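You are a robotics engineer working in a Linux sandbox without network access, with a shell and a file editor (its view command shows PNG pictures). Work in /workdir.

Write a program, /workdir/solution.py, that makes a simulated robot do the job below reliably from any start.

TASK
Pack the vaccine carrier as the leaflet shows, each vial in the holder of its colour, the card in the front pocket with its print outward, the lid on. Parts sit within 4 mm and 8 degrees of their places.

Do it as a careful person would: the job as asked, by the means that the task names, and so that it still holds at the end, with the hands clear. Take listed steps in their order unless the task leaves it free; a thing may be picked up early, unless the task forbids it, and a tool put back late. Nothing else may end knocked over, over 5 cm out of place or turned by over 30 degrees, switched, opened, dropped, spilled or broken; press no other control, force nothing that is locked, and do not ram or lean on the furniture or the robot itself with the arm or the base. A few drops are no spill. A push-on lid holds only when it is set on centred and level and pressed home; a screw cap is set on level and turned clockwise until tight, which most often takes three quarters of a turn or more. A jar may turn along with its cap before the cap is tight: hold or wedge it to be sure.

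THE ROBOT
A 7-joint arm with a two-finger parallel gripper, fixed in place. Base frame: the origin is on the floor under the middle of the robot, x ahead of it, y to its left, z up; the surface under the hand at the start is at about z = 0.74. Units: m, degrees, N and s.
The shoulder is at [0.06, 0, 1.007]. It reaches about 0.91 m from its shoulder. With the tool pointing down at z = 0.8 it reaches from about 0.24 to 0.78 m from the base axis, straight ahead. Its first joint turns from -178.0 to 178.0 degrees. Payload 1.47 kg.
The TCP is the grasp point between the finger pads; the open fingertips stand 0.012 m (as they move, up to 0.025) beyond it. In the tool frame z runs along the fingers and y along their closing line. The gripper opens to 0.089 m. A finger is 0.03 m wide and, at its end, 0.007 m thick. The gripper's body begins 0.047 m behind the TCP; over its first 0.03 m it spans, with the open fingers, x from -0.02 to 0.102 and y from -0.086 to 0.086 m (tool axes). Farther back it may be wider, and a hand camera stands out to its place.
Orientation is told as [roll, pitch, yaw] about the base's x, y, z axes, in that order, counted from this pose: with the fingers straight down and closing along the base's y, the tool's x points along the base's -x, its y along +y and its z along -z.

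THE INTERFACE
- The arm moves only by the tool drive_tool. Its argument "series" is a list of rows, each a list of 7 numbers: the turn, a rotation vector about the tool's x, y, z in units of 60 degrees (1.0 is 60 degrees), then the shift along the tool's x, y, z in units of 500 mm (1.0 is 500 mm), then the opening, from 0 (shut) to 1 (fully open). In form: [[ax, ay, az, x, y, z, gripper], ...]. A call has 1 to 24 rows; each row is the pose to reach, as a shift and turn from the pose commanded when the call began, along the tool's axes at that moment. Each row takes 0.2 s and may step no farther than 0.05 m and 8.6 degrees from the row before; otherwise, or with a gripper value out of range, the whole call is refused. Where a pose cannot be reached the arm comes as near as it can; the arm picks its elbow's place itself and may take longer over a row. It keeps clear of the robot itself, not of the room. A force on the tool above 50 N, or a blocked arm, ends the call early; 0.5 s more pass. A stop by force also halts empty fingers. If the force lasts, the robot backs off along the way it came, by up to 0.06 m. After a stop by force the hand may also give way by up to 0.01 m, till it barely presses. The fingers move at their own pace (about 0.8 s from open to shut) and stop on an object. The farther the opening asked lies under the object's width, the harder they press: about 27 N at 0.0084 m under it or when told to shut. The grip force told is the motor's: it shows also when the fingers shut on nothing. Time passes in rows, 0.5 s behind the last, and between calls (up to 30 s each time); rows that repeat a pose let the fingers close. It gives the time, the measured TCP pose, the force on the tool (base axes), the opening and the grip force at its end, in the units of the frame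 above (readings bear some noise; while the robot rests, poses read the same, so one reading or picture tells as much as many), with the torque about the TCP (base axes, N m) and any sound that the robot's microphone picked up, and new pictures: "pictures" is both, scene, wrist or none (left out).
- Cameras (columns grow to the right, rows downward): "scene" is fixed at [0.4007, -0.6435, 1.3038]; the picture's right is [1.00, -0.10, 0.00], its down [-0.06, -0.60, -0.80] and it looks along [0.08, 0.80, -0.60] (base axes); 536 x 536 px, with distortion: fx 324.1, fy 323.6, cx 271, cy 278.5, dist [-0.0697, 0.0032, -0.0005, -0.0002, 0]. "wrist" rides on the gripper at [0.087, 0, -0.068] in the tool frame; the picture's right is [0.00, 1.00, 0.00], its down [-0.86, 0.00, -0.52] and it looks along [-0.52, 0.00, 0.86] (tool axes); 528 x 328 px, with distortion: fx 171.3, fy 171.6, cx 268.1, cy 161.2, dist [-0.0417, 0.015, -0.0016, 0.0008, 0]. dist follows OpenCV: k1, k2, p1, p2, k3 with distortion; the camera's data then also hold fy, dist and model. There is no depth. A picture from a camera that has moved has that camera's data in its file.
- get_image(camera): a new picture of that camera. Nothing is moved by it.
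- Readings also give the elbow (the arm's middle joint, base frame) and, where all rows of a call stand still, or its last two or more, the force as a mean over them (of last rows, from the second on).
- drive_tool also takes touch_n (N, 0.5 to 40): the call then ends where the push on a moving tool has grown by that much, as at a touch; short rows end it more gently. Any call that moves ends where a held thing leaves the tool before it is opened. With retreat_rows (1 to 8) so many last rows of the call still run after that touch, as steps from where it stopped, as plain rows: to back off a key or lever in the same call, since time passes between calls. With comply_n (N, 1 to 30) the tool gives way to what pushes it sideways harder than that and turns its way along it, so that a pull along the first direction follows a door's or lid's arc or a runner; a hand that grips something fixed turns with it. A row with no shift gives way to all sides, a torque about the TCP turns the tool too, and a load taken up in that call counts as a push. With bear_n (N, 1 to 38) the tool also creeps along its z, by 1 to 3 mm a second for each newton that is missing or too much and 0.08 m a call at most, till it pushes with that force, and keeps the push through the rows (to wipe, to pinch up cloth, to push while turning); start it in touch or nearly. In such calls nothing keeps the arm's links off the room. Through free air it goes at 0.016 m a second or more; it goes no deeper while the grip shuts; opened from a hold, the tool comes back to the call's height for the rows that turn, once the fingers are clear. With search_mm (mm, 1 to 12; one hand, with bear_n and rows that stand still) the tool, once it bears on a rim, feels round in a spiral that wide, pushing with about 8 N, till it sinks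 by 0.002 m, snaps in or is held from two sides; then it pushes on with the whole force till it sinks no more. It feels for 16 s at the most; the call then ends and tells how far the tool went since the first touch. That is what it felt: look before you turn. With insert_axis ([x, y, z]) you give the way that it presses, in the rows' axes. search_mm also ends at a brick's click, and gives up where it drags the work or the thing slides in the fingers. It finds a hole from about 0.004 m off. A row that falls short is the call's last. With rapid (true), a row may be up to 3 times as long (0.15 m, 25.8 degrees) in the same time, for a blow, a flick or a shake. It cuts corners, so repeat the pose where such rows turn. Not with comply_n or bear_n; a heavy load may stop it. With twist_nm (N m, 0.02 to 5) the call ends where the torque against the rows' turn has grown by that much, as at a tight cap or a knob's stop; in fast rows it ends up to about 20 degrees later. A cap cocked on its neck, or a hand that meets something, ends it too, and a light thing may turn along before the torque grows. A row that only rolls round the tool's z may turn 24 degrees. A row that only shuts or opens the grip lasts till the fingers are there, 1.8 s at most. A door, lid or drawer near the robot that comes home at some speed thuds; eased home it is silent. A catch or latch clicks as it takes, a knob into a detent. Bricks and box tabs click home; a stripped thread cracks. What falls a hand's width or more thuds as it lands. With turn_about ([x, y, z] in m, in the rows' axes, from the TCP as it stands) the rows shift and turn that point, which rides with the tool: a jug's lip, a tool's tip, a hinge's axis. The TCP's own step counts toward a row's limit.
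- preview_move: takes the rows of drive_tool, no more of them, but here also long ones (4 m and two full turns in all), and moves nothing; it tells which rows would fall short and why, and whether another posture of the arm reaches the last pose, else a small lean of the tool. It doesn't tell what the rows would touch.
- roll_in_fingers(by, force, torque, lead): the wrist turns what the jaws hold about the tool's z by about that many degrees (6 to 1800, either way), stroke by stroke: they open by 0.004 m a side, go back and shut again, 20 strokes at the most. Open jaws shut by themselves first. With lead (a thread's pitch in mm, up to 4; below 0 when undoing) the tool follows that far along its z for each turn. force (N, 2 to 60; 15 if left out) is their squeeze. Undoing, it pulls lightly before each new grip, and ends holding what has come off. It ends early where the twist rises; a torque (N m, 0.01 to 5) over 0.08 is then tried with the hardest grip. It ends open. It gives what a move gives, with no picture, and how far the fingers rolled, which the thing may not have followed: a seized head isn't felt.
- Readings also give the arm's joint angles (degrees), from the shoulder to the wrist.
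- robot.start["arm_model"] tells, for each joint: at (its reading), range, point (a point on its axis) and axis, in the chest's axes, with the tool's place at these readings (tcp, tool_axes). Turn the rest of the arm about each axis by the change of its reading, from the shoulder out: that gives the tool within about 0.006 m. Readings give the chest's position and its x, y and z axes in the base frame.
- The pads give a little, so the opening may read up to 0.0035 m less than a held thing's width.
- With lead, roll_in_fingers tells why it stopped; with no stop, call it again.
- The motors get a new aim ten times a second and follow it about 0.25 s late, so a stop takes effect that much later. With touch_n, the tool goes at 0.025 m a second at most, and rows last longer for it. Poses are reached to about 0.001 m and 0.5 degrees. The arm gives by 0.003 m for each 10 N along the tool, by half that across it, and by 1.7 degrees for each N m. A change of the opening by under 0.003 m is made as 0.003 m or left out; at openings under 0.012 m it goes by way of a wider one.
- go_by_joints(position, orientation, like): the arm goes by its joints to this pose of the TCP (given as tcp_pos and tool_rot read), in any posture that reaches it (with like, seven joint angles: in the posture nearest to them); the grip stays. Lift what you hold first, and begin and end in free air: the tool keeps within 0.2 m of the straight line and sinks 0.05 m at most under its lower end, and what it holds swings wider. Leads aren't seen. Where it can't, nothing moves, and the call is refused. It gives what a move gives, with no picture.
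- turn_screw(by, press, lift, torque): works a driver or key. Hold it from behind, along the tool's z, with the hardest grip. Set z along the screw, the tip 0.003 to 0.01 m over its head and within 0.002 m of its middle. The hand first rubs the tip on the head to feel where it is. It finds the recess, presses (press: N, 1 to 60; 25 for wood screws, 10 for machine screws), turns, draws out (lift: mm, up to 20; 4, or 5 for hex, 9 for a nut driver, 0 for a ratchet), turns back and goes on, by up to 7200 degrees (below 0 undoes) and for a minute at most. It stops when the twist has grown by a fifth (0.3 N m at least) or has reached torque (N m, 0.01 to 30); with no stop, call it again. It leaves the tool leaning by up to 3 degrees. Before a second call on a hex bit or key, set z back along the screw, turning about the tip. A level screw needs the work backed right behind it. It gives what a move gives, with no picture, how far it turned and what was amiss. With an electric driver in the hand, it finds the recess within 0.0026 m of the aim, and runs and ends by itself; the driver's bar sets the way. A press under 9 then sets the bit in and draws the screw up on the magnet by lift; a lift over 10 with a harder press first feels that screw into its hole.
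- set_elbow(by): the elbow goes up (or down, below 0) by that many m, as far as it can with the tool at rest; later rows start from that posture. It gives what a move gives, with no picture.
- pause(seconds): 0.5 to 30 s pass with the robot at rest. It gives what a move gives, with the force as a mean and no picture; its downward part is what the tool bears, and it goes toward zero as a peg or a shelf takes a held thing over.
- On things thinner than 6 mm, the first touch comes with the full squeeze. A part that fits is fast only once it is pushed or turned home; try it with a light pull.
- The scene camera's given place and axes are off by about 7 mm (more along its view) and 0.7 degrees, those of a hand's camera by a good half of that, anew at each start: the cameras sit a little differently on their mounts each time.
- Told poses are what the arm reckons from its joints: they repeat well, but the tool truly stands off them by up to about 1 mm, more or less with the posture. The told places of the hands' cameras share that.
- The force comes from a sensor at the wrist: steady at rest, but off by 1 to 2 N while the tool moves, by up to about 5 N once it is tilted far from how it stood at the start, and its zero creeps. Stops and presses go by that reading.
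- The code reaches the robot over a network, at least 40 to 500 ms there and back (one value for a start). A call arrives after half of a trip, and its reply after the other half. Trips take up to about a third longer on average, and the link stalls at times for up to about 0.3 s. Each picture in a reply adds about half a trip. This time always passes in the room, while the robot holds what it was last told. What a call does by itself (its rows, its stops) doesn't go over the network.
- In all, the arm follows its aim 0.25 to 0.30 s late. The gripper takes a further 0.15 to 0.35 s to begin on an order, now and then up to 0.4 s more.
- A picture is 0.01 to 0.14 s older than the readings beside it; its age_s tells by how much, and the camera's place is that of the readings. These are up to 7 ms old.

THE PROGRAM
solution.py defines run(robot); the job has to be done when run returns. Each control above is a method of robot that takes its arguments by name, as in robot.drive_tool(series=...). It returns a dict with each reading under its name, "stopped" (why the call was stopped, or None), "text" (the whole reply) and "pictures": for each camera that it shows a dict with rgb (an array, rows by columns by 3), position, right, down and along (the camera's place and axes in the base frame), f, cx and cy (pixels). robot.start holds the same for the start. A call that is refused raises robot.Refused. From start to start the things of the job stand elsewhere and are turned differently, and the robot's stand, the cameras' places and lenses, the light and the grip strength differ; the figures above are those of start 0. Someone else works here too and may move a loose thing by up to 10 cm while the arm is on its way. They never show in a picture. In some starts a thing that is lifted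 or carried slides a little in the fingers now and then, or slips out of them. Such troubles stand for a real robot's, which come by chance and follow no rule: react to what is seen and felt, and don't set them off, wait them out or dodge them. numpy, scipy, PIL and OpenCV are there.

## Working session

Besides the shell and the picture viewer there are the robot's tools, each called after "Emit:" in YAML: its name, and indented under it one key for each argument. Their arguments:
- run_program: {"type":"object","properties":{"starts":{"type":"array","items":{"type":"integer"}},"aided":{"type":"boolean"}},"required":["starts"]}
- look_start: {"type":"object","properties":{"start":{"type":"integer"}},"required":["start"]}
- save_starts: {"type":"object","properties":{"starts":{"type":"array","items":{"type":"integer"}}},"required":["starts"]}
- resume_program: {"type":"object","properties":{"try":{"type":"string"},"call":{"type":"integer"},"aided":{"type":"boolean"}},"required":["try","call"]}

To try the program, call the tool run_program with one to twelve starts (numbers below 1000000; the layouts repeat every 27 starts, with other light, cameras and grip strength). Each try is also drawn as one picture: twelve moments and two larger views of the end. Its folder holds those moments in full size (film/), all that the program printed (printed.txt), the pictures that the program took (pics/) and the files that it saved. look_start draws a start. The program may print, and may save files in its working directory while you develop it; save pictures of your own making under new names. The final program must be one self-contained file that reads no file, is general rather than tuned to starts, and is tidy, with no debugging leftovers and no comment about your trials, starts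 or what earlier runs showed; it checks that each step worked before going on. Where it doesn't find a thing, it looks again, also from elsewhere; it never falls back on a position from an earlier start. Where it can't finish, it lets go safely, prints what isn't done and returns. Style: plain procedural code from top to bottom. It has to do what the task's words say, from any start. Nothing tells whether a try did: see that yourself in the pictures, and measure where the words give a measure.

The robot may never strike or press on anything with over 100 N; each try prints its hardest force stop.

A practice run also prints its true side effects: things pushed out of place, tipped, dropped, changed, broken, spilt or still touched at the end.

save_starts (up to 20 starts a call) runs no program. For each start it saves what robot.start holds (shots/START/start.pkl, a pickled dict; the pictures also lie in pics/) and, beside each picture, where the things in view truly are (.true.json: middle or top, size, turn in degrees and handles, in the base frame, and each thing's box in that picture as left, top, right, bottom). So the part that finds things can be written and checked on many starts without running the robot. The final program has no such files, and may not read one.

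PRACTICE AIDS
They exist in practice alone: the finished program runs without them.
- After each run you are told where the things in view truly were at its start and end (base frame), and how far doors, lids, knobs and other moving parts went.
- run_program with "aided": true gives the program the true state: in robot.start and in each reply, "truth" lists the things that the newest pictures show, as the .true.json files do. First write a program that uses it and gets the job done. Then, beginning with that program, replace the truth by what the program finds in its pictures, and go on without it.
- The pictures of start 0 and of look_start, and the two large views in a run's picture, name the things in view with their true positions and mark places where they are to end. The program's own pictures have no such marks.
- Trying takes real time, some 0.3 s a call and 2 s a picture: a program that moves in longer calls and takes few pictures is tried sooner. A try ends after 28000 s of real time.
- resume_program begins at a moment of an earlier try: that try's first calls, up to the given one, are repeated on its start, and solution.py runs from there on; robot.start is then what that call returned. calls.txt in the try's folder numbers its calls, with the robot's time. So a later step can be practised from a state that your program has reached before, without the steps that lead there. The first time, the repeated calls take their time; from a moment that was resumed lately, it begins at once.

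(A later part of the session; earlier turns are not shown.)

```bash
cd /workdir && cat src/c_motion.py && cat src/f_handle.py
```

```text
# ---------------------------------------------------------------- moving the arm

REACH, FOLDED, FULL_OPENING = 0.638, 0.22, 0.0897
HOME, PLAIN_POSTURE = (0.42, 0.08, 1.08, -168), [12, -15, 0, 110, 0, 80, 0]


def note(reply):
    STATE['reply'] = reply
    STATE['tool'] = frame(*reply['tcp_pos'], *reply['tool_rot'][::-1]) @ DOWN
    if STATE['held']:
        STATE['held']['pose'] = STATE['tool'] @ STATE['held']['hold']
    return reply


def stretch(tool):
    """How far this tool pose stretches the arm, from the shoulder to the wrist."""
    wrist = tool[:3, 3] - 0.247 * tool[:3, 2] - STATE['shoulder']
    along = wrist @ tool[:3, 2]
    return np.hypot(along, norm(wrist - along * tool[:3, 2]) - 0.076)


def within_reach(tool):
    inward = frame(*(-0.001 * unit(tool[:2, 3] - STATE['shoulder'][:2])))
    while stretch(tool) > REACH + 0.002 and norm(tool[:2, 3]) > 0.3:
        tool = inward @ tool
    return tool


def arm_boxes(tool, width):
    """The hand and the wrist, which stands off the tool's axis toward the shoulder."""
    x, y, _ = apply(inv(tool), STATE['shoulder'])
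    wrist = moved(box(-0.04, 0.105, -0.075, 0.075, -0.28, -0.21), frame(yaw=np.degrees(np.arctan2(y, x))))
    return moved(np.concatenate([hand_boxes(width), wrist]), tool)


def outward(point):
    """The heading over this point that leaves the last joint in the middle of its range."""
    return 180 + np.degrees(np.arctan2(point[1], point[0] - STATE['shoulder'][0]))


def coordinates(tool, last_joint=0.0):
    """Place, heading, pitch and roll; the heading is counted the way the last joint can turn."""
    roll, pitch, heading = Rotation.from_matrix((tool @ DOWN)[:3, :3]).as_euler('xyz', degrees=True)
    middle = outward(tool[:3, 3]) - last_joint
    return np.array([*tool[:3, 3], middle + wrap(heading - middle), pitch, roll])


def feels_foam():
    """Foam gives way to the fingers and shows only by a faint, noisy grip force."""
    return (STATE['reply']['gripper_force'] > 0.45
            or any(note(STATE['robot'].pause(seconds=0.5))['gripper_force'] > 0.45 for _ in range(3)))


def slipped(thing):
    if thing['kind'] == 'cover':
        return not feels_foam()
    return STATE['reply']['width'] < STATE['opening'] + 0.4 * (thing['grip']['width'] - STATE['opening'])


def drive(poses, **options):
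    """Runs the poses as rows. Tells whether a touch ended them; a slip or any other stop is raised."""
    rows = []
    for pose in poses:
        step = inv(STATE['tool']) @ pose
        turn = Rotation.from_matrix(step[:3, :3]).as_rotvec(degrees=True)
        rows.append([float(value) for value in (*turn / 60, *step[:3, 3] / 0.5, STATE['opening'] / FULL_OPENING)])
    reply = note(STATE['robot'].drive_tool(series=rows, **options))
    stop, held = reply['stopped'] or '', STATE['held']
    if held and slipped(held):
        STATE['held'] = None
        forget(held)
        raise RuntimeError(f"the {held['kind']} slipped out of the fingers")
    if stop and 'as was asked' not in stop and 'left the tool' not in stop:
        STATE['headroom'] = min(STATE['headroom'] + 0.02, 0.065)
        raise RuntimeError('the arm was stopped on its way')
    return 'as was asked' in stop


def glide(goal, pace=0.04, **options):
    """Moves along a straight line, pace m a row at the most. Tells whether a touch ended the move."""
    for _ in range(12):
        start = coordinates(STATE['tool'], STATE['reply']['joint angles'][6])
        change = coordinates(goal) - start
        count = max(norm(change[:3]) / pace, (abs(change[3]) + norm(change[4:])) / 7.5, 1)
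        shares = np.linspace(0, 1, int(np.ceil(count)) + 1)[1:]
        if pace > 0.01 and count > 1:
            shares = np.cumsum(np.hstack([0.3, 0.7, np.ones(len(shares) - 1), 0.7, 0.3]))
            shares /= shares[-1]
        poses = [within_reach(frame(*(start + share * change)) @ DOWN) for share in shares[:22]]
        if drive(poses + poses[-1:] * 2, **options):
            return True
        if STATE['reply']['stopped']:
            continue
        if norm(STATE['tool'][:3, 3] - poses[-1][:3, 3]) > 0.008:
            break
        if len(shares) <= 22:
            return False
    STATE['awkward'] = True
    raise RuntimeError('the arm fell short of its goal')


def set_opening(width):
    STATE['opening'] = float(np.clip(width, 0, FULL_OPENING))
    for _ in range(3):
        drive([STATE['tool']] * 3)
        if not STATE['reply']['stopped']:
            break
    return STATE['reply']['width']


def raised(tool, height):
    return frame(z=height) @ tool


def backed(tool, distance):
    """The tool pose, drawn back upward in the plane of its pads."""
    closing = tool[:3, 1]
    return frame(*(distance * unit([0, 0, 1] - closing[2] * closing))) @ tool


def overhead(tool):
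    """The tool pose, raised till the hand and its load pass over everything on the table."""
    boxes = hand_boxes(STATE['opening'])
    held, headroom = STATE['held'], STATE['headroom']
    if held:
        boxes = np.concatenate([boxes, moved(MODELS[held['kind']]['boxes'], held['hold'])])
        headroom += 0.002 * abs(held['grip']['roll'])
    top = max([STATE['table'] + RIM] + [-lowest(moved(boxes_of([thing]), DOWN)) for thing in others(held)])
    return raised(tool, max(0.0, top + headroom - lowest(moved(boxes, tool))))


def rise(pace=0.04):
    above = overhead(STATE['tool'])
    if above[2, 3] > STATE['tool'][2, 3] + 0.002:
        glide(above, pace)


def travel(goal):
    """Goes up, across and down to a pose."""
    rise()
    glide(overhead(goal))
    if overhead(goal)[2, 3] > goal[2, 3] + 0.001:
        glide(goal)


def unwind():
    """Brings an arm that has worked itself into an awkward posture back to its plain one, high above the table."""
    if STATE['awkward'] or abs(STATE['reply']['joint angles'][2]) > 80:
        rise()
        lift = np.clip(HOME[2] - STATE['tool'][2, 3], 0, 0.08)
        drive([raised(STATE['tool'], lift * row / 4) for row in range(1, 5)])
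        STATE['awkward'] = False
        try:
            note(STATE['robot'].go_by_joints(position=list(HOME[:3]), orientation=[0, 0, HOME[3]], like=PLAIN_POSTURE))
        except STATE['robot'].Refused:
            print('The arm cannot change its posture from here and keeps it for now.')


def look():
    picture = STATE['robot'].get_image(camera='wrist')['pictures']['wrist']
    return make_view(picture, STATE['tool'], STATE['reply']['width'])


def watch(point, distance, heading, pitch, roll=0.0):
    """Takes a picture with the point in the clear part of the wrist camera's view."""
    if not STATE['held']:
        unwind()
    back = frame(*(np.array([0.26, 0, -0.966]) * distance - STATE['camera']))
    while pitch > 0 and stretch(frame(*point, heading, pitch, roll) @ DOWN @ back) < FOLDED:
        pitch -= 3
    tool = within_reach(frame(*point, heading, pitch, roll) @ DOWN @ back)
    while gap(arm_boxes(tool, STATE['opening']), boxes_of(others(STATE['held']))) < 0.012:
        tool = within_reach(raised(tool, 0.01))
    travel(overhead(tool) if STATE['held'] else tool)
    return look()


# ---------------------------------------------------------------- picking

FOAM_SQUEEZE = 0.86


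def refit(thing, views, shift=0.004, height=0.002):
    """Updates a standing thing's pose from the pictures. Tells whether it is still seen there."""
    result = measure(thing, views, shift, height)
    if merit(result) > 0.45:
        thing['pose'] = result['pose']
    return merit(result) > 0.45


def lose(thing, why):
    forget(thing)
    raise RuntimeError(f"the {thing['kind']} {why}")


def sidestep(thing, distance):
    """The shift that lets the camera see a card's face rather than its edge."""
    return -distance * thing['pose'][:3, 0] * (thing['kind'] == 'card')


def fit_held(thing, view):
    """Fits a held thing to a picture. It may have slid down between the pads; the lid may also turn square to them."""
    kind, pose = thing['kind'], thing['pose']
    poses, squash, freedom = [pose], np.eye(4), (0.001, 0.0005, 0.004, 0.7, 3, 1.5)
    if kind == 'cover':
        kind, freedom = 'held cover', (0.001, 0.0005, 0.004, 0.5, 0.5, 1)
        squash -= (1 - STATE['reply']['width'] / thing['grip']['width']) * np.diag(thing['grip']['tool'][:, 1] ** 2)
    if kind == 'lid':
        closing = STATE['tool'][:3, 1] @ pose[:3, :3]
        square = -np.degrees(np.arctan(closing[2] / closing[0]))
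        poses += [pose @ frame(z=BAR, pitch=share * square) @ frame(z=-BAR) for share in (0.25, 0.5, 0.75, 1)]
        freedom = (0.003, 0.002, 0.004, 4, 5, 1.5)
    poses = [raised(pose, -slide) @ squash for slide in (0, 0.005, 0.01) for pose in poses]
    result = best_fit(kind, poses, [view], boxes_of(others(thing)), freedom, view['tool'] @ frame(z=0.015))
    return dict(result, pose=result['pose'] @ inv(squash))


def twist_of(pack, view):
    """How far a held pack has turned on its round cap: its print, shading and edges all run along its length."""
    eye = camera_of(view)[:3, 3]
    ahead, _, above = apply(inv(pack['pose']), eye)
    slant = max(0, abs(ahead) - 0.015) / (above - 0.045)
    face = np.linspace((0.015, 0, 0.045), (0.015, 0, 0.086), int(68 * slant), endpoint=False)
    section = np.vstack([face, np.linspace((0.015, 0, 0.086), (-0.022, 0, 0.086), 62)]) * [np.sign(ahead), 1, 1]
    surface = section[:, None] + np.linspace((0, -0.057, 0), (0, 0.057, 0), 56)
    off_cap = (abs(surface[..., 1]) > 0.02) | (surface[..., 2] < 0.08)

    def streaks(twist):
        points = apply(pack['pose'] @ frame(yaw=twist), surface)
        shown = off_cap & ~hidden(eye, points.reshape(-1, 3), view['hand'], 0.003).reshape(off_cap.shape)
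        shade = sample(view['rgb'], project(view, points)[0], cv2.INTER_CUBIC) @ RED
        return norm((np.clip(shade[2:] - shade[:-2], -4, 4) * shown[2:] * shown[:-2]).mean(1))

    return max(np.arange(-15, 15.1, 0.5), key=streaks)


def measure_hold(thing, view):
    """Notes how a held thing has slid or turned in the fingers. Tells whether it has, by enough to look again."""
    if thing['kind'] == 'pack':
        pose, least = thing['pose'] @ frame(yaw=twist_of(thing, view)), 0
    else:
        result = fit_held(thing, view)
        clear = result['edges'] > 0.45 if thing['kind'] == 'thermometer' else merit(result) > 0.7
        pose, least = result['pose'] if clear else thing['pose'], 0.002
    points = MODELS[thing['kind']]['edges'][:, POINT]
    change = abs(apply(pose, points) - apply(thing['pose'], points)).max()
    if change > least:
        thing['pose'], thing['hold'] = pose, inv(view['tool']) @ pose
    return change > 0.002


def shut_on(grip):
    """Grips hard. Tells whether the fingers have stopped at the thing's width."""
    width = set_opening(grip['width'] - 0.012)
    return -0.006 < width - grip['width'] < 0.003 + abs(grip['roll']) / 3000


def shut_on_foam(grip):
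    """Grips lightly. The fingers may bounce on foam at first; tells whether they have come to rest on it."""
    tool, calm = STATE['tool'], 0
    set_opening(FOAM_SQUEEZE * grip['width'])
    for _ in range(10):
        before = STATE['reply']['width']
        drive([tool] * 8)
        width = STATE['reply']['width']
        calm = 0 if STATE['reply']['stopped'] or abs(width - before) > 0.0006 else calm + 1
        if calm == 2:
            return width / grip['width'] > FOAM_SQUEEZE - 0.035 and feels_foam()
    return False


def pick(thing):
    """Looks at the thing from afar and from close by, grips it and lifts it clear."""
    grip = thing['grip']
    views = [watch(top_of(thing) + sidestep(thing, 0.10), 0.22, *coordinates(thing['pose'] @ grip['tool'])[3:])]
    review(views[0], top_of(thing))
    if not refit(thing, views):
        lose(thing, 'is not where it was')
    set_opening(approach_opening(grip))
    travel(frame(*sidestep(thing, 0.05)) @ backed(thing['pose'] @ grip['tool'], 0.035))
    views.append(look())
    least = 0.55 if thing['kind'] == 'cover' else 0.42  # The grey cover has only its faint edges to show.
    if merit(measure(thing, views[1:])) < least or not refit(thing, views):
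        lose(thing, 'is not where it was')
    glide(backed(thing['pose'] @ grip['tool'], 0.024))
    if glide(thing['pose'] @ grip['tool'], 0.003, touch_n=4):
        lose(thing, 'cannot be reached: the fingers met something')
    if not (shut_on_foam(grip) if thing['kind'] == 'cover' else shut_on(grip)):
        set_opening(approach_opening(grip))
        lose(thing, 'is not between the fingers as it should be')
    hold = inv(STATE['tool']) @ thing['pose']
    pinch = apply(hold @ grip['tool'], [0, 0, tip_length(grip['width'])])
    thing.update(hold=frame(y=-pinch[1]) @ hold, origin=thing['pose'])
    STATE['held'] = thing
    rise(0.015)


# ---------------------------------------------------------------- placing

SHIFTS = ((0, 0), (-0.0008, 0), (0.0008, 0), (0, 0.0015), (0, -0.0015), (-0.0016, 0), (0.0016, 0))
# How a part may lie when it has missed its seat, as shifts and turns about its middle.
MISSES = ((0, 0, 0), (0, 0, 0.009), (0.007, 0, 0, 0, -4), (-0.007, 0, 0, 0, 4), (0, 0.007, 0, 0, 0, 4), (0, -0.007, 0, 0, 0, -4))


def over(thing, place, height, shift=(0, 0)):
    """The tool pose that holds the thing over its seat, its underside at this height above the table."""
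    seat = place['base']['pose'] @ frame(*shift) @ thing['grip']['seat']
    return raised(seat, STATE['table'] + height - seat[2, 3]) @ inv(thing['hold'])


def line_up(thing, place):
    """Brings the held thing to just above its place, measuring the carrier and the hold on the way."""
    for height in (0.014 + 0.003 * abs(thing['grip']['roll']), 0.014, 0.014, 0.014):
        travel(over(thing, place, RIM + height))
        view = look()
        slid = family(thing) not in ('vial', 'card') and measure_hold(thing, view)
        if track_carrier(view) and not slid and height == 0.014:
            break
    glide(over(thing, place, RIM + 0.014), 0.02)
    if place['entry'] < RIM and glide(over(thing, place, place['entry'] + 0.014), 0.005, touch_n=5):
        raise RuntimeError(f"the {thing['kind']} met something on the way to its place")
    if family(thing) == 'vial':
        refit(place['base'], [look()], 0.001, 0.0003)


def lower(thing, place, shift):
    """Lowers the held thing by touch. Tells whether it came down to its seat."""
    floor = (place['base']['pose'] @ thing['grip']['seat'])[2, 3] - STATE['table'] + place['drop']
    way = [(shift[0] + aside, height, 0.002) for aside, height in place['detour']]
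    way += [(shift[0], floor + 0.008, 0.003), (shift[0], floor - (0 if place['drop'] else 0.005), 0.001)]
    glide(over(thing, place, place['entry'] + 0.014, (way[0][0], shift[1])), 0.01)
    for x, height, pace in way:
        if glide(over(thing, place, height, (x, shift[1])), pace, touch_n=3.5):
            break
    return thing['pose'][2, 3] - STATE['table'] - floor < np.clip(place['entry'] - floor - 0.003, 0.005, 0.016)


def let_go(thing, pose):
    STATE['held'] = None
    thing['pose'] = pose
    set_opening(release_opening(thing['grip']))
    glide(backed(STATE['tool'], 0.025), 0.01)
    rise()


def put(thing, place):
    """Sets the held thing in its place; where it catches on an edge, it is tried a little to the side."""
    for shift in SHIFTS:
        line_up(thing, place)
        if lower(thing, place, shift):
            return let_go(thing, place['base']['pose'] @ place['pose'])
        glide(raised(STATE['tool'], 0.012), 0.01)
    raise RuntimeError(f"the {thing['kind']} does not go into its place")


def put_back(thing):
    """Sets the held thing down, by touch, where it was taken from."""
    for x, y in SHIFTS:
        tool = thing['origin'] @ frame(x / 2, y / 2) @ inv(thing['hold'])
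        travel(overhead(tool))
        if not glide(raised(tool, 0.01), 0.004, touch_n=4):
            glide(raised(tool, -0.008), 0.001, touch_n=3)
        if STATE['tool'][2, 3] < tool[2, 3] + 0.01:
            break
    let_go(thing, thing['origin'])


def seated(thing, place):
    """Tells whether the pictures show the thing in its place. A thing seen beside it keeps the pose that it is seen in."""
    kind, views = thing['kind'], []
    for turn in None, -80, 80:
        thing['pose'] = place['base']['pose'] @ place['pose']
        if turn or kind == 'card':
            point = top_of(thing) + sidestep(thing, 0.12)
            views.append(watch(point, 0.17, outward(point) + (turn or 100), 10))
        else:
            views.append(look())
        if not track_carrier(views[-1]):
            views = [look()]
        wanted = place['base']['pose'] @ place['pose']
        middle = wanted @ frame(z=height_of(thing) / 2)
        poses = [middle @ frame(*miss) @ inv(middle) @ wanted for miss in MISSES]
        freedom = (0.003, 0.003, 0.002, 1.5, 1.5, 2 if MODELS[kind]['period'] else 0)
        result = best_fit(kind, poses, views, boxes_of(others(thing)), freedom, middle)
        error = inv(middle) @ result['pose'] @ inv(wanted) @ middle
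        clear = merit(result) > (0.75 if kind == 'cover' and turn is None else 0.5)
        if clear and abs(error[:3, 3]).max() < 0.004 and max(tilt_of(error), abs(yaw_of(error))) < 7:
            thing['pose'] = wanted
            if family(thing) == 'holder':
                refit(thing, views, 0.002, 0.0003)
            return True
    thing['pose'] = result['pose']
    if merit(result) < 0.45:
        forget(thing)
    return False


def touch(tool):
    """Brings the shut fingers down on what lies at their tips in this tool pose."""
    set_opening(0)
    travel(raised(tool, 0.012))
    if not glide(raised(tool, -0.008), 0.001, touch_n=3):
        raise RuntimeError('the lid is not under the fingers')


def pull_back(lid, spot):
    """Slides a lid that is out of reach to a spot, with the shut fingers bearing on its top."""
    forget(lid)
    way = (spot - lid['pose'])[:3, 3] * [1, 1, 0]
    point = apply(lid['pose'], [0, 0, 0.030]) + 0.105 * unit(way)
    tools = [grasp(0, point + [0, 0, dip(pitch)], outward(point), pitch)['tool'] for pitch in range(0, 46, 5)]
    touch(min(tools, key=lambda tool: effort(tool, 0, 0.02, boxes_of(others(lid)))))
    glide(raised(STATE['tool'], -0.002))
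    glide(frame(*way) @ STATE['tool'], 0.005)
    rise()


def press(lid):
    """Pushes the lid home with the shut fingers on the middle of its handle."""
    touch(lid['pose'] @ grasp(0, (0, 0, height_of(lid)), 270, 0)['tool'])
    drive([STATE['tool']] * 15, bear_n=36, comply_n=3)
    drive([raised(STATE['tool'], 0.005 * row) for row in range(1, 11)])
```

```bash
cd /workdir && cat src/d_find.py && cat src/a_models.py
```

```text
# ---------------------------------------------------------------- finding the things

TRAY = 0.004
CALIBRATION_VIEWS = ((-115, 5, 0.27), (-65, 28, 0.20), (15, 0, 0.23), (65, 28, 0.20), (115, 8, 0.26))
# Viewpoints as shifts along x and y, a turn from the outward heading, and a pitch.
AROUND = ((0, 0, 0, 20), (-0.12, 0, -70, 10), (0, 0, 80, 10))
STATIONS = (((-0.29, -0.36, -50, 10), (-0.02, -0.30, 0, 20), (-0.15, 0.38, 0, 20), (0.02, 0.28, 0, 25)),
            ((0.05, -0.42, 0, 35), (-0.33, -0.46, -40, 5), (-0.20, -0.12, 80, 10), (-0.20, 0.18, 60, 10), (-0.10, 0.52, 0, 25)))


def standing(kind, shift=0.008, height=0.004):
    """The freedom of a thing that stands upright."""
    return shift, shift, height, 0, 0, 600 * shift if MODELS[kind]['period'] else 0


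def measure(thing, views, shift=0.004, height=0.002):
    """Fits a known, standing thing to the pictures anew."""
    return fit(thing['kind'], thing['pose'], views, boxes_of(others(thing)), standing(thing['kind'], shift, height))


def search(kind, views, middle, radius, known, count=1):
    """The best fits of a kind near a place that do not stand in a known thing or in each other."""
    rest, results, chosen = boxes_of(known), [], []
    floor = STATE['table'] + (0 if 'carrier' in kind or kind == 'lid' else TRAY)
    doubt = 0.03 if kind == 'empty carrier' else 0.01
    for view in views:
        for pose in guesses(kind, view, middle, radius, floor, count + 1 + COUNTS.get(kind, 1)):
            if gap(moved(MODELS[kind]['boxes'], pose), rest) > -0.008:
                results.append(fit(kind, pose, views, rest, standing(kind), spans=(4, 2.5, 1.5)))
        chosen = []
        for result in sorted(results, key=merit, reverse=True):
            boxes = moved(MODELS[kind]['boxes'], result['pose'])
            sound = (merit(result) > 0.45 and result['colour'] > 0.2 and abs(result['pose'][2, 3] - floor) < doubt
                     and result['seen'] > 0.3 * len(MODELS[kind]['edges']))
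            if sound and len(chosen) < count and gap(boxes, boxes_of(chosen)) > -0.004:
                chosen.append(dict(result, kind=kind, packed=False))
        if len(chosen) == count and merit(chosen[-1]) > 0.8:
            break
    return chosen


def spot_carrier(kind, places):
    """Looks at one place after the other till the carrier is seen; gives its pose and the picture."""
    for x, y in places:
        point = np.array([x, y, STATE['table']])
        view = watch(point, 0.45, outward(point), 22)
        for result in search(kind, [view], point, 0.25, [STATE['held']] if STATE['held'] else []):
            return result['pose'], view
    raise RuntimeError('the carrier is not to be seen')


def find_carrier():
    """Finds the carrier and, on it, the table's height and how the wrist camera sits on its mount."""
    pose, view = spot_carrier('empty carrier', ((0.60, 0.12), (0.55, -0.15), (0.50, 0.38)))
    point = apply(pose, [0, 0, RIM])
    views = [view] + [watch(point, distance, outward(point) + turn, pitch) for turn, pitch, distance in CALIBRATION_VIEWS]
    for spans in (16, 12, 9), (9, 7, 5), (5, 4, 3), (2, 1.5):
        result = fit('empty carrier', pose, views, boxes_of([]), standing('carrier'), spans=spans, calibrate=True)
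        pose = result['pose']
    if merit(result) < 0.7:
        STATE['mount'] = np.eye(4)
        raise RuntimeError('the pictures of the carrier do not agree')
    STATE['table'] = pose[2, 3]
    STATE['carrier'] = {'kind': 'carrier', 'pose': pose, 'packed': True}
    STATE['things'] = [STATE['carrier']]


def shift_carrier(pose):
    """Notes that the carrier, with all that is in it, stands at this pose."""
    turn = yaw_of(pose) - yaw_of(STATE['carrier']['pose'])
    change = pose @ frame(yaw=wrap(turn, 90) - turn) @ inv(STATE['carrier']['pose'])
    for thing in STATE['things']:
        if thing['packed']:
            thing['pose'] = change @ thing['pose']


def track_carrier(view):
    """Updates the carrier's pose from a picture, and looks for it anew if the picture shows that it is gone.

    Tells whether it stood where it was thought to."""
    carrier = STATE['carrier']
    result = measure(carrier, [view], 0.002, 0.0001)
    if result['seen'] < 20:
        return True
    if merit(result) > 0.6:
        shift = norm((result['pose'] - carrier['pose'])[:2, 3])
        shift_carrier(result['pose'])
        return shift < 0.002
    x, y = carrier['pose'][:2, 3]
    pose, view = spot_carrier('carrier', ((x, y), (x - 0.05, y - 0.15), (x - 0.05, y + 0.15)))
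    point = apply(pose, [0, 0, RIM])
    views = [view] + [watch(point, 0.26, outward(point) + turn, 15) for turn in (-70, 70)]
    load = boxes_of([STATE['held']] if STATE['held'] else [])
    shift_carrier(fit('carrier', pose, views, load, standing('carrier'))['pose'])
    return False


def missing(kind):
    return COUNTS[kind] - sum(thing['kind'] == kind for thing in STATE['things'])


def forget(thing):
    """Strikes a thing from the known ones and notes where it was last thought to be."""
    STATE['things'] = others(thing)
    STATE['last places'].append(thing['pose'][:3, 3])


def review(view, point):
    """Checks the loose things near a point that the picture shows well; raises if any of them is gone."""
    gone = []
    for thing in STATE['things']:
        if not thing['packed'] and norm(thing['pose'][:2, 3] - point[:2]) < 0.2:
            result = measure(thing, [view])
            if result['seen'] > 0.3 * len(MODELS[thing['kind']]['edges']) and merit(result) < 0.25:
                gone.append(thing)
    for thing in gone:
        forget(thing)
    if gone:
        raise RuntimeError(f"the {gone[0]['kind']} is no longer where it was")


def views_from(stations, middle, distance):
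    points = [np.array([middle[0] + x, middle[1] + y, STATE['table'] + 0.04]) for x, y, _, _ in stations]
    return [watch(point, distance, outward(point) + turn, pitch) for point, (_, _, turn, pitch) in zip(points, stations)]


def survey():
    """Looks for the missing parts: around where they were last seen, then over the whole table."""
    while STATE['last places']:
        point = STATE['last places'].pop()
        views = views_from(AROUND, point, 0.26) if any(map(missing, COUNTS)) else []
        for kind in filter(missing, COUNTS):
            STATE['things'] += search(kind, views, point, 0.15, STATE['things'], missing(kind))
    middle, views = STATE['carrier']['pose'][:3, 3], []
    for stations in STATIONS:
        if any(map(missing, COUNTS)):
            views += views_from(stations, middle, 0.33)
        for side in -0.28, 0.30:
            near = sorted(views, key=lambda view: abs(view['told'][1, 3] - middle[1] - side))
            near = [view for view in near if abs(view['told'][1, 3] - middle[1] - side) < 0.36]
            for kind in filter(missing, COUNTS):
                STATE['things'] += search(kind, near, middle + [-0.05, side, 0], 0.31, STATE['things'], missing(kind))


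"""Packs the vaccine carrier in the order of its leaflet.

Every thing has a small model: boxes for clearance and hiding, edges and colour
spots for finding it in the wrist camera's pictures. Lengths are in m and angles in
degrees. A thing's frame lies in the middle of its underside, y along its length.
"""
import cv2
import numpy as np
from numpy.linalg import inv, norm
from scipy.spatial.transform import Rotation

STATE = {}


# ---------------------------------------------------------------- frames and boxes

DOWN = np.diag([-1.0, 1.0, -1.0, 1.0])


def frame(x=0.0, y=0.0, z=0.0, yaw=0.0, pitch=0.0, roll=0.0):
    pose = np.eye(4)
    pose[:3, :3] = Rotation.from_euler('xyz', [roll, pitch, yaw], degrees=True).as_matrix()
    pose[:3, 3] = x, y, z
    return pose


def nudge(step):
    """The frame of a shift and a rotation vector (radians)."""
    pose = frame(*step[:3])
    pose[:3, :3] = Rotation.from_rotvec(step[3:6]).as_matrix()
    return pose


def apply(pose, points):
    return np.asarray(points) @ pose[:3, :3].T + pose[:3, 3]


def yaw_of(pose):
    return np.degrees(np.arctan2(pose[1, 0], pose[0, 0]))


def tilt_of(pose):
    return np.degrees(np.arccos(min(1.0, pose[2, 2])))


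def wrap(angle, period=360):
    return (angle + period / 2) % period - period / 2


def unit(vectors):
    return vectors / np.maximum(norm(vectors, axis=-1, keepdims=True), 1e-12)


def box(x0, x1, y0, y1, z0, z1):
    """One box as five rows: middle, half sizes and three axes."""
    low, high = np.array([x0, y0, z0]), np.array([x1, y1, z1])
    return np.array([[(low + high) / 2, abs(high - low) / 2, *np.eye(3)]])


def block(half_x, half_y, z0, z1):
    return box(-half_x, half_x, -half_y, half_y, z0, z1)


def moved(boxes, pose):
    result = boxes.copy()
    result[:, 0] = apply(pose, boxes[:, 0])
    result[:, 2:] = boxes[:, 2:] @ pose[:3, :3].T
    return result


def around(boxes, times):
    return np.concatenate([moved(boxes, frame(yaw=360 * k / times)) for k in range(times)])


def lowest(boxes):
    return (boxes[:, 0, 2] - (abs(boxes[:, 2:, 2]) * boxes[:, 1]).sum(1)).min()


def gap(first, second):
    """The least clearance between two sets of boxes, below zero where they overlap."""
    apart = first[:, None, 0] - second[None, :, 0]
    spans = norm(first[:, 1], axis=1)[:, None] + norm(second[:, 1], axis=1)
    i, j = np.nonzero(norm(apart, axis=2) < spans + 0.02)
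    a, b = first[i], second[j]
    crossed = np.cross(a[:, 2:, None], b[:, None, 2:]).reshape(-1, 9, 3)
    axes = unit(np.concatenate([a[:, 2:], b[:, 2:], crossed], axis=1))
    room = abs(np.einsum('nki,ni->nk', axes, apart[i, j]))
    for boxes in a, b:
        room -= np.einsum('nkj,nj->nk', abs(axes @ boxes[:, 2:].transpose(0, 2, 1)), boxes[:, 1])
    return np.where(room == 0, -1, room).max(1).min(initial=0.02)


def hidden(eye, points, boxes, grow, own=False):
    """Which points the boxes hide from the eye; a thing's own box never hides what lies on it."""
    start = np.einsum('mij,mj->mi', boxes[:, 2:], eye - boxes[:, 0])
    ray = np.einsum('mij,nj->nmi', boxes[:, 2:], points - eye) + 1e-12
    near = (-np.sign(ray) * (boxes[:, 1] + grow) - start) / ray
    far = (np.sign(ray) * (boxes[:, 1] + grow) - start) / ray
    enter, leave = near.max(2), far.min(2)
    hit = (enter < leave) & (enter > 0) & (enter < 1)
    return (hit & (leave < 1) if own else hit).any(1)


# ---------------------------------------------------------------- the hand

def tip_length(width):
    """How far the fingertips stand beyond the TCP at this opening."""
    return np.sqrt(0.055 ** 2 - (width / 2 - 0.0088) ** 2) - 0.030


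def hand_boxes(width):
    pad, tip = width / 2, tip_length(width)
    finger = np.concatenate([
        box(-0.0155, 0.0155, pad, pad + 0.007, tip - 0.012, tip),
        box(-0.0155, 0.0155, pad, pad + 0.014, tip - 0.036, tip - 0.012),
        box(-0.012, 0.012, pad, pad + 0.024, tip - 0.050, tip - 0.036),
        box(-0.012, 0.012, pad - 0.002, pad + 0.034, tip - 0.068, tip - 0.050),
        box(-0.008, 0.008, pad - 0.01, 0.052 + 0.41 * width, -0.075, tip - 0.064)])
    return np.concatenate([
        around(finger, 2), block(0.027, 0.054, -0.10, -0.047), block(0.045, 0.054, -0.26, -0.10),
        box(0.075, 0.114, -0.016, 0.016, -0.097, -0.059), box(-0.06, -0.03, -0.02, 0.02, -0.12, -0.075)])


# ---------------------------------------------------------------- models of the things

LIGHT, RED, GREEN, BLUE = np.array([[0.3, 0.59, 0.11], [1, 0, 0], [0, 1, 0], [0, 0, 1]])
TINT = {'green': GREEN - RED, 'orange': RED - BLUE, 'blue': BLUE - RED, 'red': RED - GREEN,
        'yellow': (RED + GREEN) / 2 - BLUE}
# Each colour's hue, the spread about it and the least saturation.
HUES = {'green': (128, 36, 0.2), 'orange': (26, 15, 0.4), 'yellow': (50, 13, 0.28),
        'blue': (218, 20, 0.38), 'red': (3, 20, 0.26)}
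ALWAYS, FAR, NEAR = 0, 1, -1
POINT, ALONG, INWARD, FACING, CHANNEL = (slice(k, k + 3) for k in range(0, 15, 3))
CONTRAST, EITHER, GROUP = 15, 16, 17


def edge(points, along, inward, channel, contrast, facing=(0, 0, 0), either=False):
    """Edge samples: brighter in the channel on the inward side (or on either side), and
    only to be used from where `facing` points."""
    rows = np.zeros((len(points), 18))
    rows[:, POINT], rows[:, ALONG], rows[:, INWARD] = points, along, inward
    rows[:, FACING], rows[:, CHANNEL] = facing, channel
    rows[:, CONTRAST], rows[:, EITHER] = contrast, either
    return rows


def line(start, end, count, inward, channel, contrast, facing=(0, 0, 0), either=False):
    points = np.linspace(start, end, 2 * count + 1)[1::2]
    return edge(points, unit(np.subtract(end, start)), inward, channel, contrast, facing, either)


def outline(half_x, half_y, z, counts, channel, contrast, side=ALWAYS, either=False, at=(0, 0)):
    """A level rectangle; side tells whether only its far or its near edges count."""
    rows, middle = [], np.array([*at, z])
    for out, count in zip(np.array([[0, 1, 0], [1, 0, 0], [0, -1, 0], [-1, 0, 0]]), counts * 2):
        centre = middle + out * [half_x, half_y, 0]
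        span = 0.85 * out[[1, 0, 2]] * [half_x, half_y, 0]
        rows.append(line(centre - span, centre + span, count, -out, channel, contrast, -side * out, either))
    return np.vstack(rows)


def ring(radius, z, channel, contrast, side, rise=0.0, either=False):
    """A level circle; rise (1 or -1) tells that its colour lies above or below it."""
    angles = np.arange(20) * np.pi / 10
    out = np.stack([np.cos(angles), np.sin(angles), 0 * angles], axis=1)
    inward = (-rise * out + [0, 0, rise]) if rise else -out
    return edge(radius * out + [0, 0, z], np.cross([0, 0, 1], out), inward, channel, contrast, -side * out, either)


def spots(colour, xs, ys, z):
    return [(x, y, z, colour) for x in xs for y in ys]


def model(boxes, edges, marks, period):
    """period is the least turn about z that leaves the thing looking the same (0: round)."""
    for group, rows in enumerate(edges):
        rows[:, GROUP] = group
    return {'boxes': np.concatenate(boxes), 'edges': np.vstack(edges), 'period': period,
            'spots': np.array([mark[:3] for mark in marks]), 'colours': [mark[3] for mark in marks]}


RIM, CORNERS, POSTS, RAILS, PLATFORM, BAR = 0.1475, 0.132, 0.100, 0.054, 0.044, 0.058
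BAYS = {'green': -0.036, 'orange': 0.036}
CELLS = (-0.0465, -0.0155, 0.0155, 0.0465)


def carrier_model(empty):
    """The carrier with the labels on its floor, or by its rim alone."""
    sides = [box(0.1025, 0.125, -0.125, 0.125, 0, RIM), box(0.0685, 0.1025, 0.0685, 0.1025, 0, CORNERS),
             box(0.0585, 0.0685, 0.0585, 0.0685, 0, POSTS)]
    rails = [box(0.0115, 0.0175, -0.056, 0.056, 0, RAILS), box(0.0545, 0.0595, -0.056, 0.056, 0, RAILS),
             box(-0.056, 0.056, 0.065, 0.069, 0, RAILS)]
    boxes = [around(np.concatenate(sides), 4), around(np.concatenate(rails), 2),
             block(0.0685, 0.0685, 0, PLATFORM), box(-0.132, -0.125, -0.033, 0.033, 0.048, 0.110)]
    edges = [outline(0.1102, 0.1102, RIM, (18, 18), RED, 60), outline(0.1023, 0.1023, RIM, (12, 12), -LIGHT, 25)]
    marks = spots('blue', (-0.118, 0.118), (-0.09, 0, 0.09), RIM) + spots('blue', (-0.09, 0, 0.09), (-0.118, 0.118), RIM)
    if not empty:
        return model(boxes, edges, marks, 90)
    edges += [outline(0.016, 0.060, PLATFORM, (3, 8), -RED, 40, at=(BAYS['green'], 0)),
              outline(0.0157, 0.0597, PLATFORM, (3, 8), -BLUE, 40, at=(BAYS['orange'], 0))]
    for colour, x in BAYS.items():
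        marks += spots(colour, (x - 0.012, x + 0.012), (-0.055, 0.055), PLATFORM)
    return model(boxes, edges, marks, 360)


def holder_model(colour):
    lit = GREEN if colour == 'green' else RED
    cells = np.vstack([outline(0.0121, 0.0121, 0.0275, (3, 3), -lit, 25, at=(0, y)) for y in CELLS])
    edges = [cells, outline(0.0167, 0.063, 0.0277, (4, 12), TINT[colour], 35, FAR)]
    marks = spots(colour, (-0.0145, 0.0145), CELLS, 0.028) + spots(colour, (0,), (-0.031, 0, 0.031), 0.028)
    return model([block(0.017, 0.063, 0, 0.028)], edges, marks, 180)


def vial_model(colour):
    edges = [ring(0.0085, 0.047, TINT[colour], 35, FAR), ring(0.0085, 0.045, TINT[colour], 35, NEAR, 1),
             ring(0.011, 0.028, -BLUE, 14, NEAR, -1), ring(0.011, 0.0212, -BLUE, 14, NEAR, 1),
             ring(0.011, 0.003, LIGHT, 15, NEAR, 1, either=True)]
    marks = spots(colour, (-0.004, 0, 0.004), (-0.004, 0, 0.004), 0.047)
    return model([block(0.011, 0.011, 0, 0.036), block(0.0085, 0.0085, 0.036, 0.047)], edges, marks, 0)


def fallen_vial_model(colour):
    """A vial on its side, with its cap toward x."""
    edges = [outline(0.0034, 0.008, 0.021, (0, 5), TINT[colour], 30, at=(0.001, 0)),
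             outline(0.002, 0.006, 0.019, (0, 4), TINT[colour], 25, at=(0.0215, 0)),
             outline(0.015, 0.011, 0.011, (8, 0), LIGHT, 15, either=True, at=(-0.008, 0))]
    marks = spots(colour, (0.001, 0.0215), (-0.004, 0, 0.004), 0.020) + spots('plain', (-0.018, -0.009), (-0.004, 0.004), 0.021)
    return model([block(0.0235, 0.011, 0, 0.022)], edges, marks, 360)


def pack_model():
    edges = [ring(0.0106, 0.1093, TINT['blue'], 35, FAR), outline(0.014, 0.0658, 0.0848, (4, 12), LIGHT, 20),
             outline(0.0145, 0.066, 0.004, (4, 12), LIGHT, 15, NEAR, either=True)]
    marks = spots('blue', (-0.005, 0, 0.005), (-0.005, 0, 0.005), 0.110)
    marks += spots('plain', (-0.008, 0.008), (-0.055, -0.04, 0.04, 0.055), 0.085)
    return model([block(0.015, 0.0665, 0, 0.087), block(0.011, 0.011, 0.087, 0.110)], edges, marks, 180)


def thermometer_model():
    edges = [outline(0.0058, 0.019, 0.05, (3, 8), -TINT['yellow'], 30),
             outline(0.009, 0.025, 0.049, (4, 10), TINT['yellow'], 35, FAR),
             outline(0.008, 0.024, 0.001, (4, 10), TINT['yellow'], 25, NEAR)]
    marks = spots('yellow', (-0.005, 0, 0.005), (-0.022, 0.022), 0.05) + spots('plain', (0,), (-0.012, 0, 0.012), 0.05)
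    return model([block(0.009, 0.025, 0, 0.05)], edges, marks, 180)


def cover_model(held):
    """The foam cover; while it is held, its tab lies in the fingers' shade."""
    edges = [outline(0.0663, 0.0663, 0.0125, (12, 12), LIGHT, 12, either=True)]
    if not held:
        edges.append(outline(0.0085, 0.0293, 0.031, (4, 12), LIGHT, 12, either=True))
    marks = spots('plain', (-0.05, -0.03, 0.03, 0.05), (-0.05, 0, 0.05), 0.013)
    return model([block(0.0665, 0.0665, 0, 0.013), block(0.009, 0.030, 0.013, 0.031)], edges, marks, 180)


def card_model():
    front = (-1, 0, 0)
    band = [line((-0.001, -0.025, z), (-0.001, 0.025, z), 10, (rise, 0, rise), TINT['red'], 35, front)
            for z, rise in ((0.087, 1), (0.109, -1))]
    sides = [line((x, y, 0.032), (x, y, 0.108), 12, (0, -y, 0), LIGHT, 20, (x, 0, 0), either=True)
             for x in (-0.001, 0.001) for y in (-0.0275, 0.0275)]
    top = line((0, -0.025, 0.110), (0, 0.025, 0.110), 10, (1, 0, -1), LIGHT, 20, (1, 0, 0), either=True)
    marks = [mark for z in (0.091, 0.106) for mark in spots('red', (-0.001,), (-0.022, -0.008, 0.008, 0.022), z)]
    marks += spots('plain', (-0.001,), (-0.02, 0, 0.02), 0.07)
    return model([block(0.001, 0.0275, 0, 0.110)], [np.vstack(band), np.vstack(sides), top], marks, 360)


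def lid_model():
    edges = [outline(0.1247, 0.1247, 0.028, (14, 14), LIGHT, 25), outline(0.0085, 0.054, 0.063, (3, 14), TINT['blue'], 35, FAR),
             outline(0.0073, 0.040, 0.052, (0, 12), TINT['blue'], 25, NEAR)]
    marks = spots('blue', (0,), np.linspace(-0.045, 0.045, 7), 0.065)
    marks += spots('plain', (-0.1, -0.05, 0.05, 0.1), (-0.1, 0.1), 0.030)
    return model([block(0.125, 0.125, 0.009, 0.030), block(0.101, 0.101, 0, 0.009), block(0.0085, 0.055, 0.030, 0.065)],
                 edges, marks, 180)


MODELS = {'empty carrier': carrier_model(True), 'carrier': carrier_model(False), 'lid': lid_model(), 'pack': pack_model(),
          'green holder': holder_model('green'), 'orange holder': holder_model('orange'),
          'green vial': vial_model('green'), 'orange vial': vial_model('orange'),
          'fallen green vial': fallen_vial_model('green'), 'fallen orange vial': fallen_vial_model('orange'),
          'thermometer': thermometer_model(), 'card': card_model(), 'cover': cover_model(False), 'held cover': cover_model(True)}
COUNTS = {'lid': 1, 'pack': 4, 'green holder': 1, 'orange holder': 1, 'green vial': 4, 'orange vial': 4,
          'thermometer': 1, 'card': 1, 'cover': 1}


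def boxes_of(things):
    return np.concatenate([np.zeros((0, 5, 3))] + [moved(MODELS[t['kind']]['boxes'], t['pose']) for t in things])


def others(thing):
    return [other for other in STATE['things'] if other is not thing]


def family(thing):
    return thing['kind'].replace('green ', '').replace('orange ', '')


def height_of(thing):
    boxes = MODELS[thing['kind']]['boxes']
    return (boxes[:, 0, 2] + boxes[:, 1, 2]).max()


def top_of(thing):
    return apply(thing['pose'], [0, 0, height_of(thing)])
```

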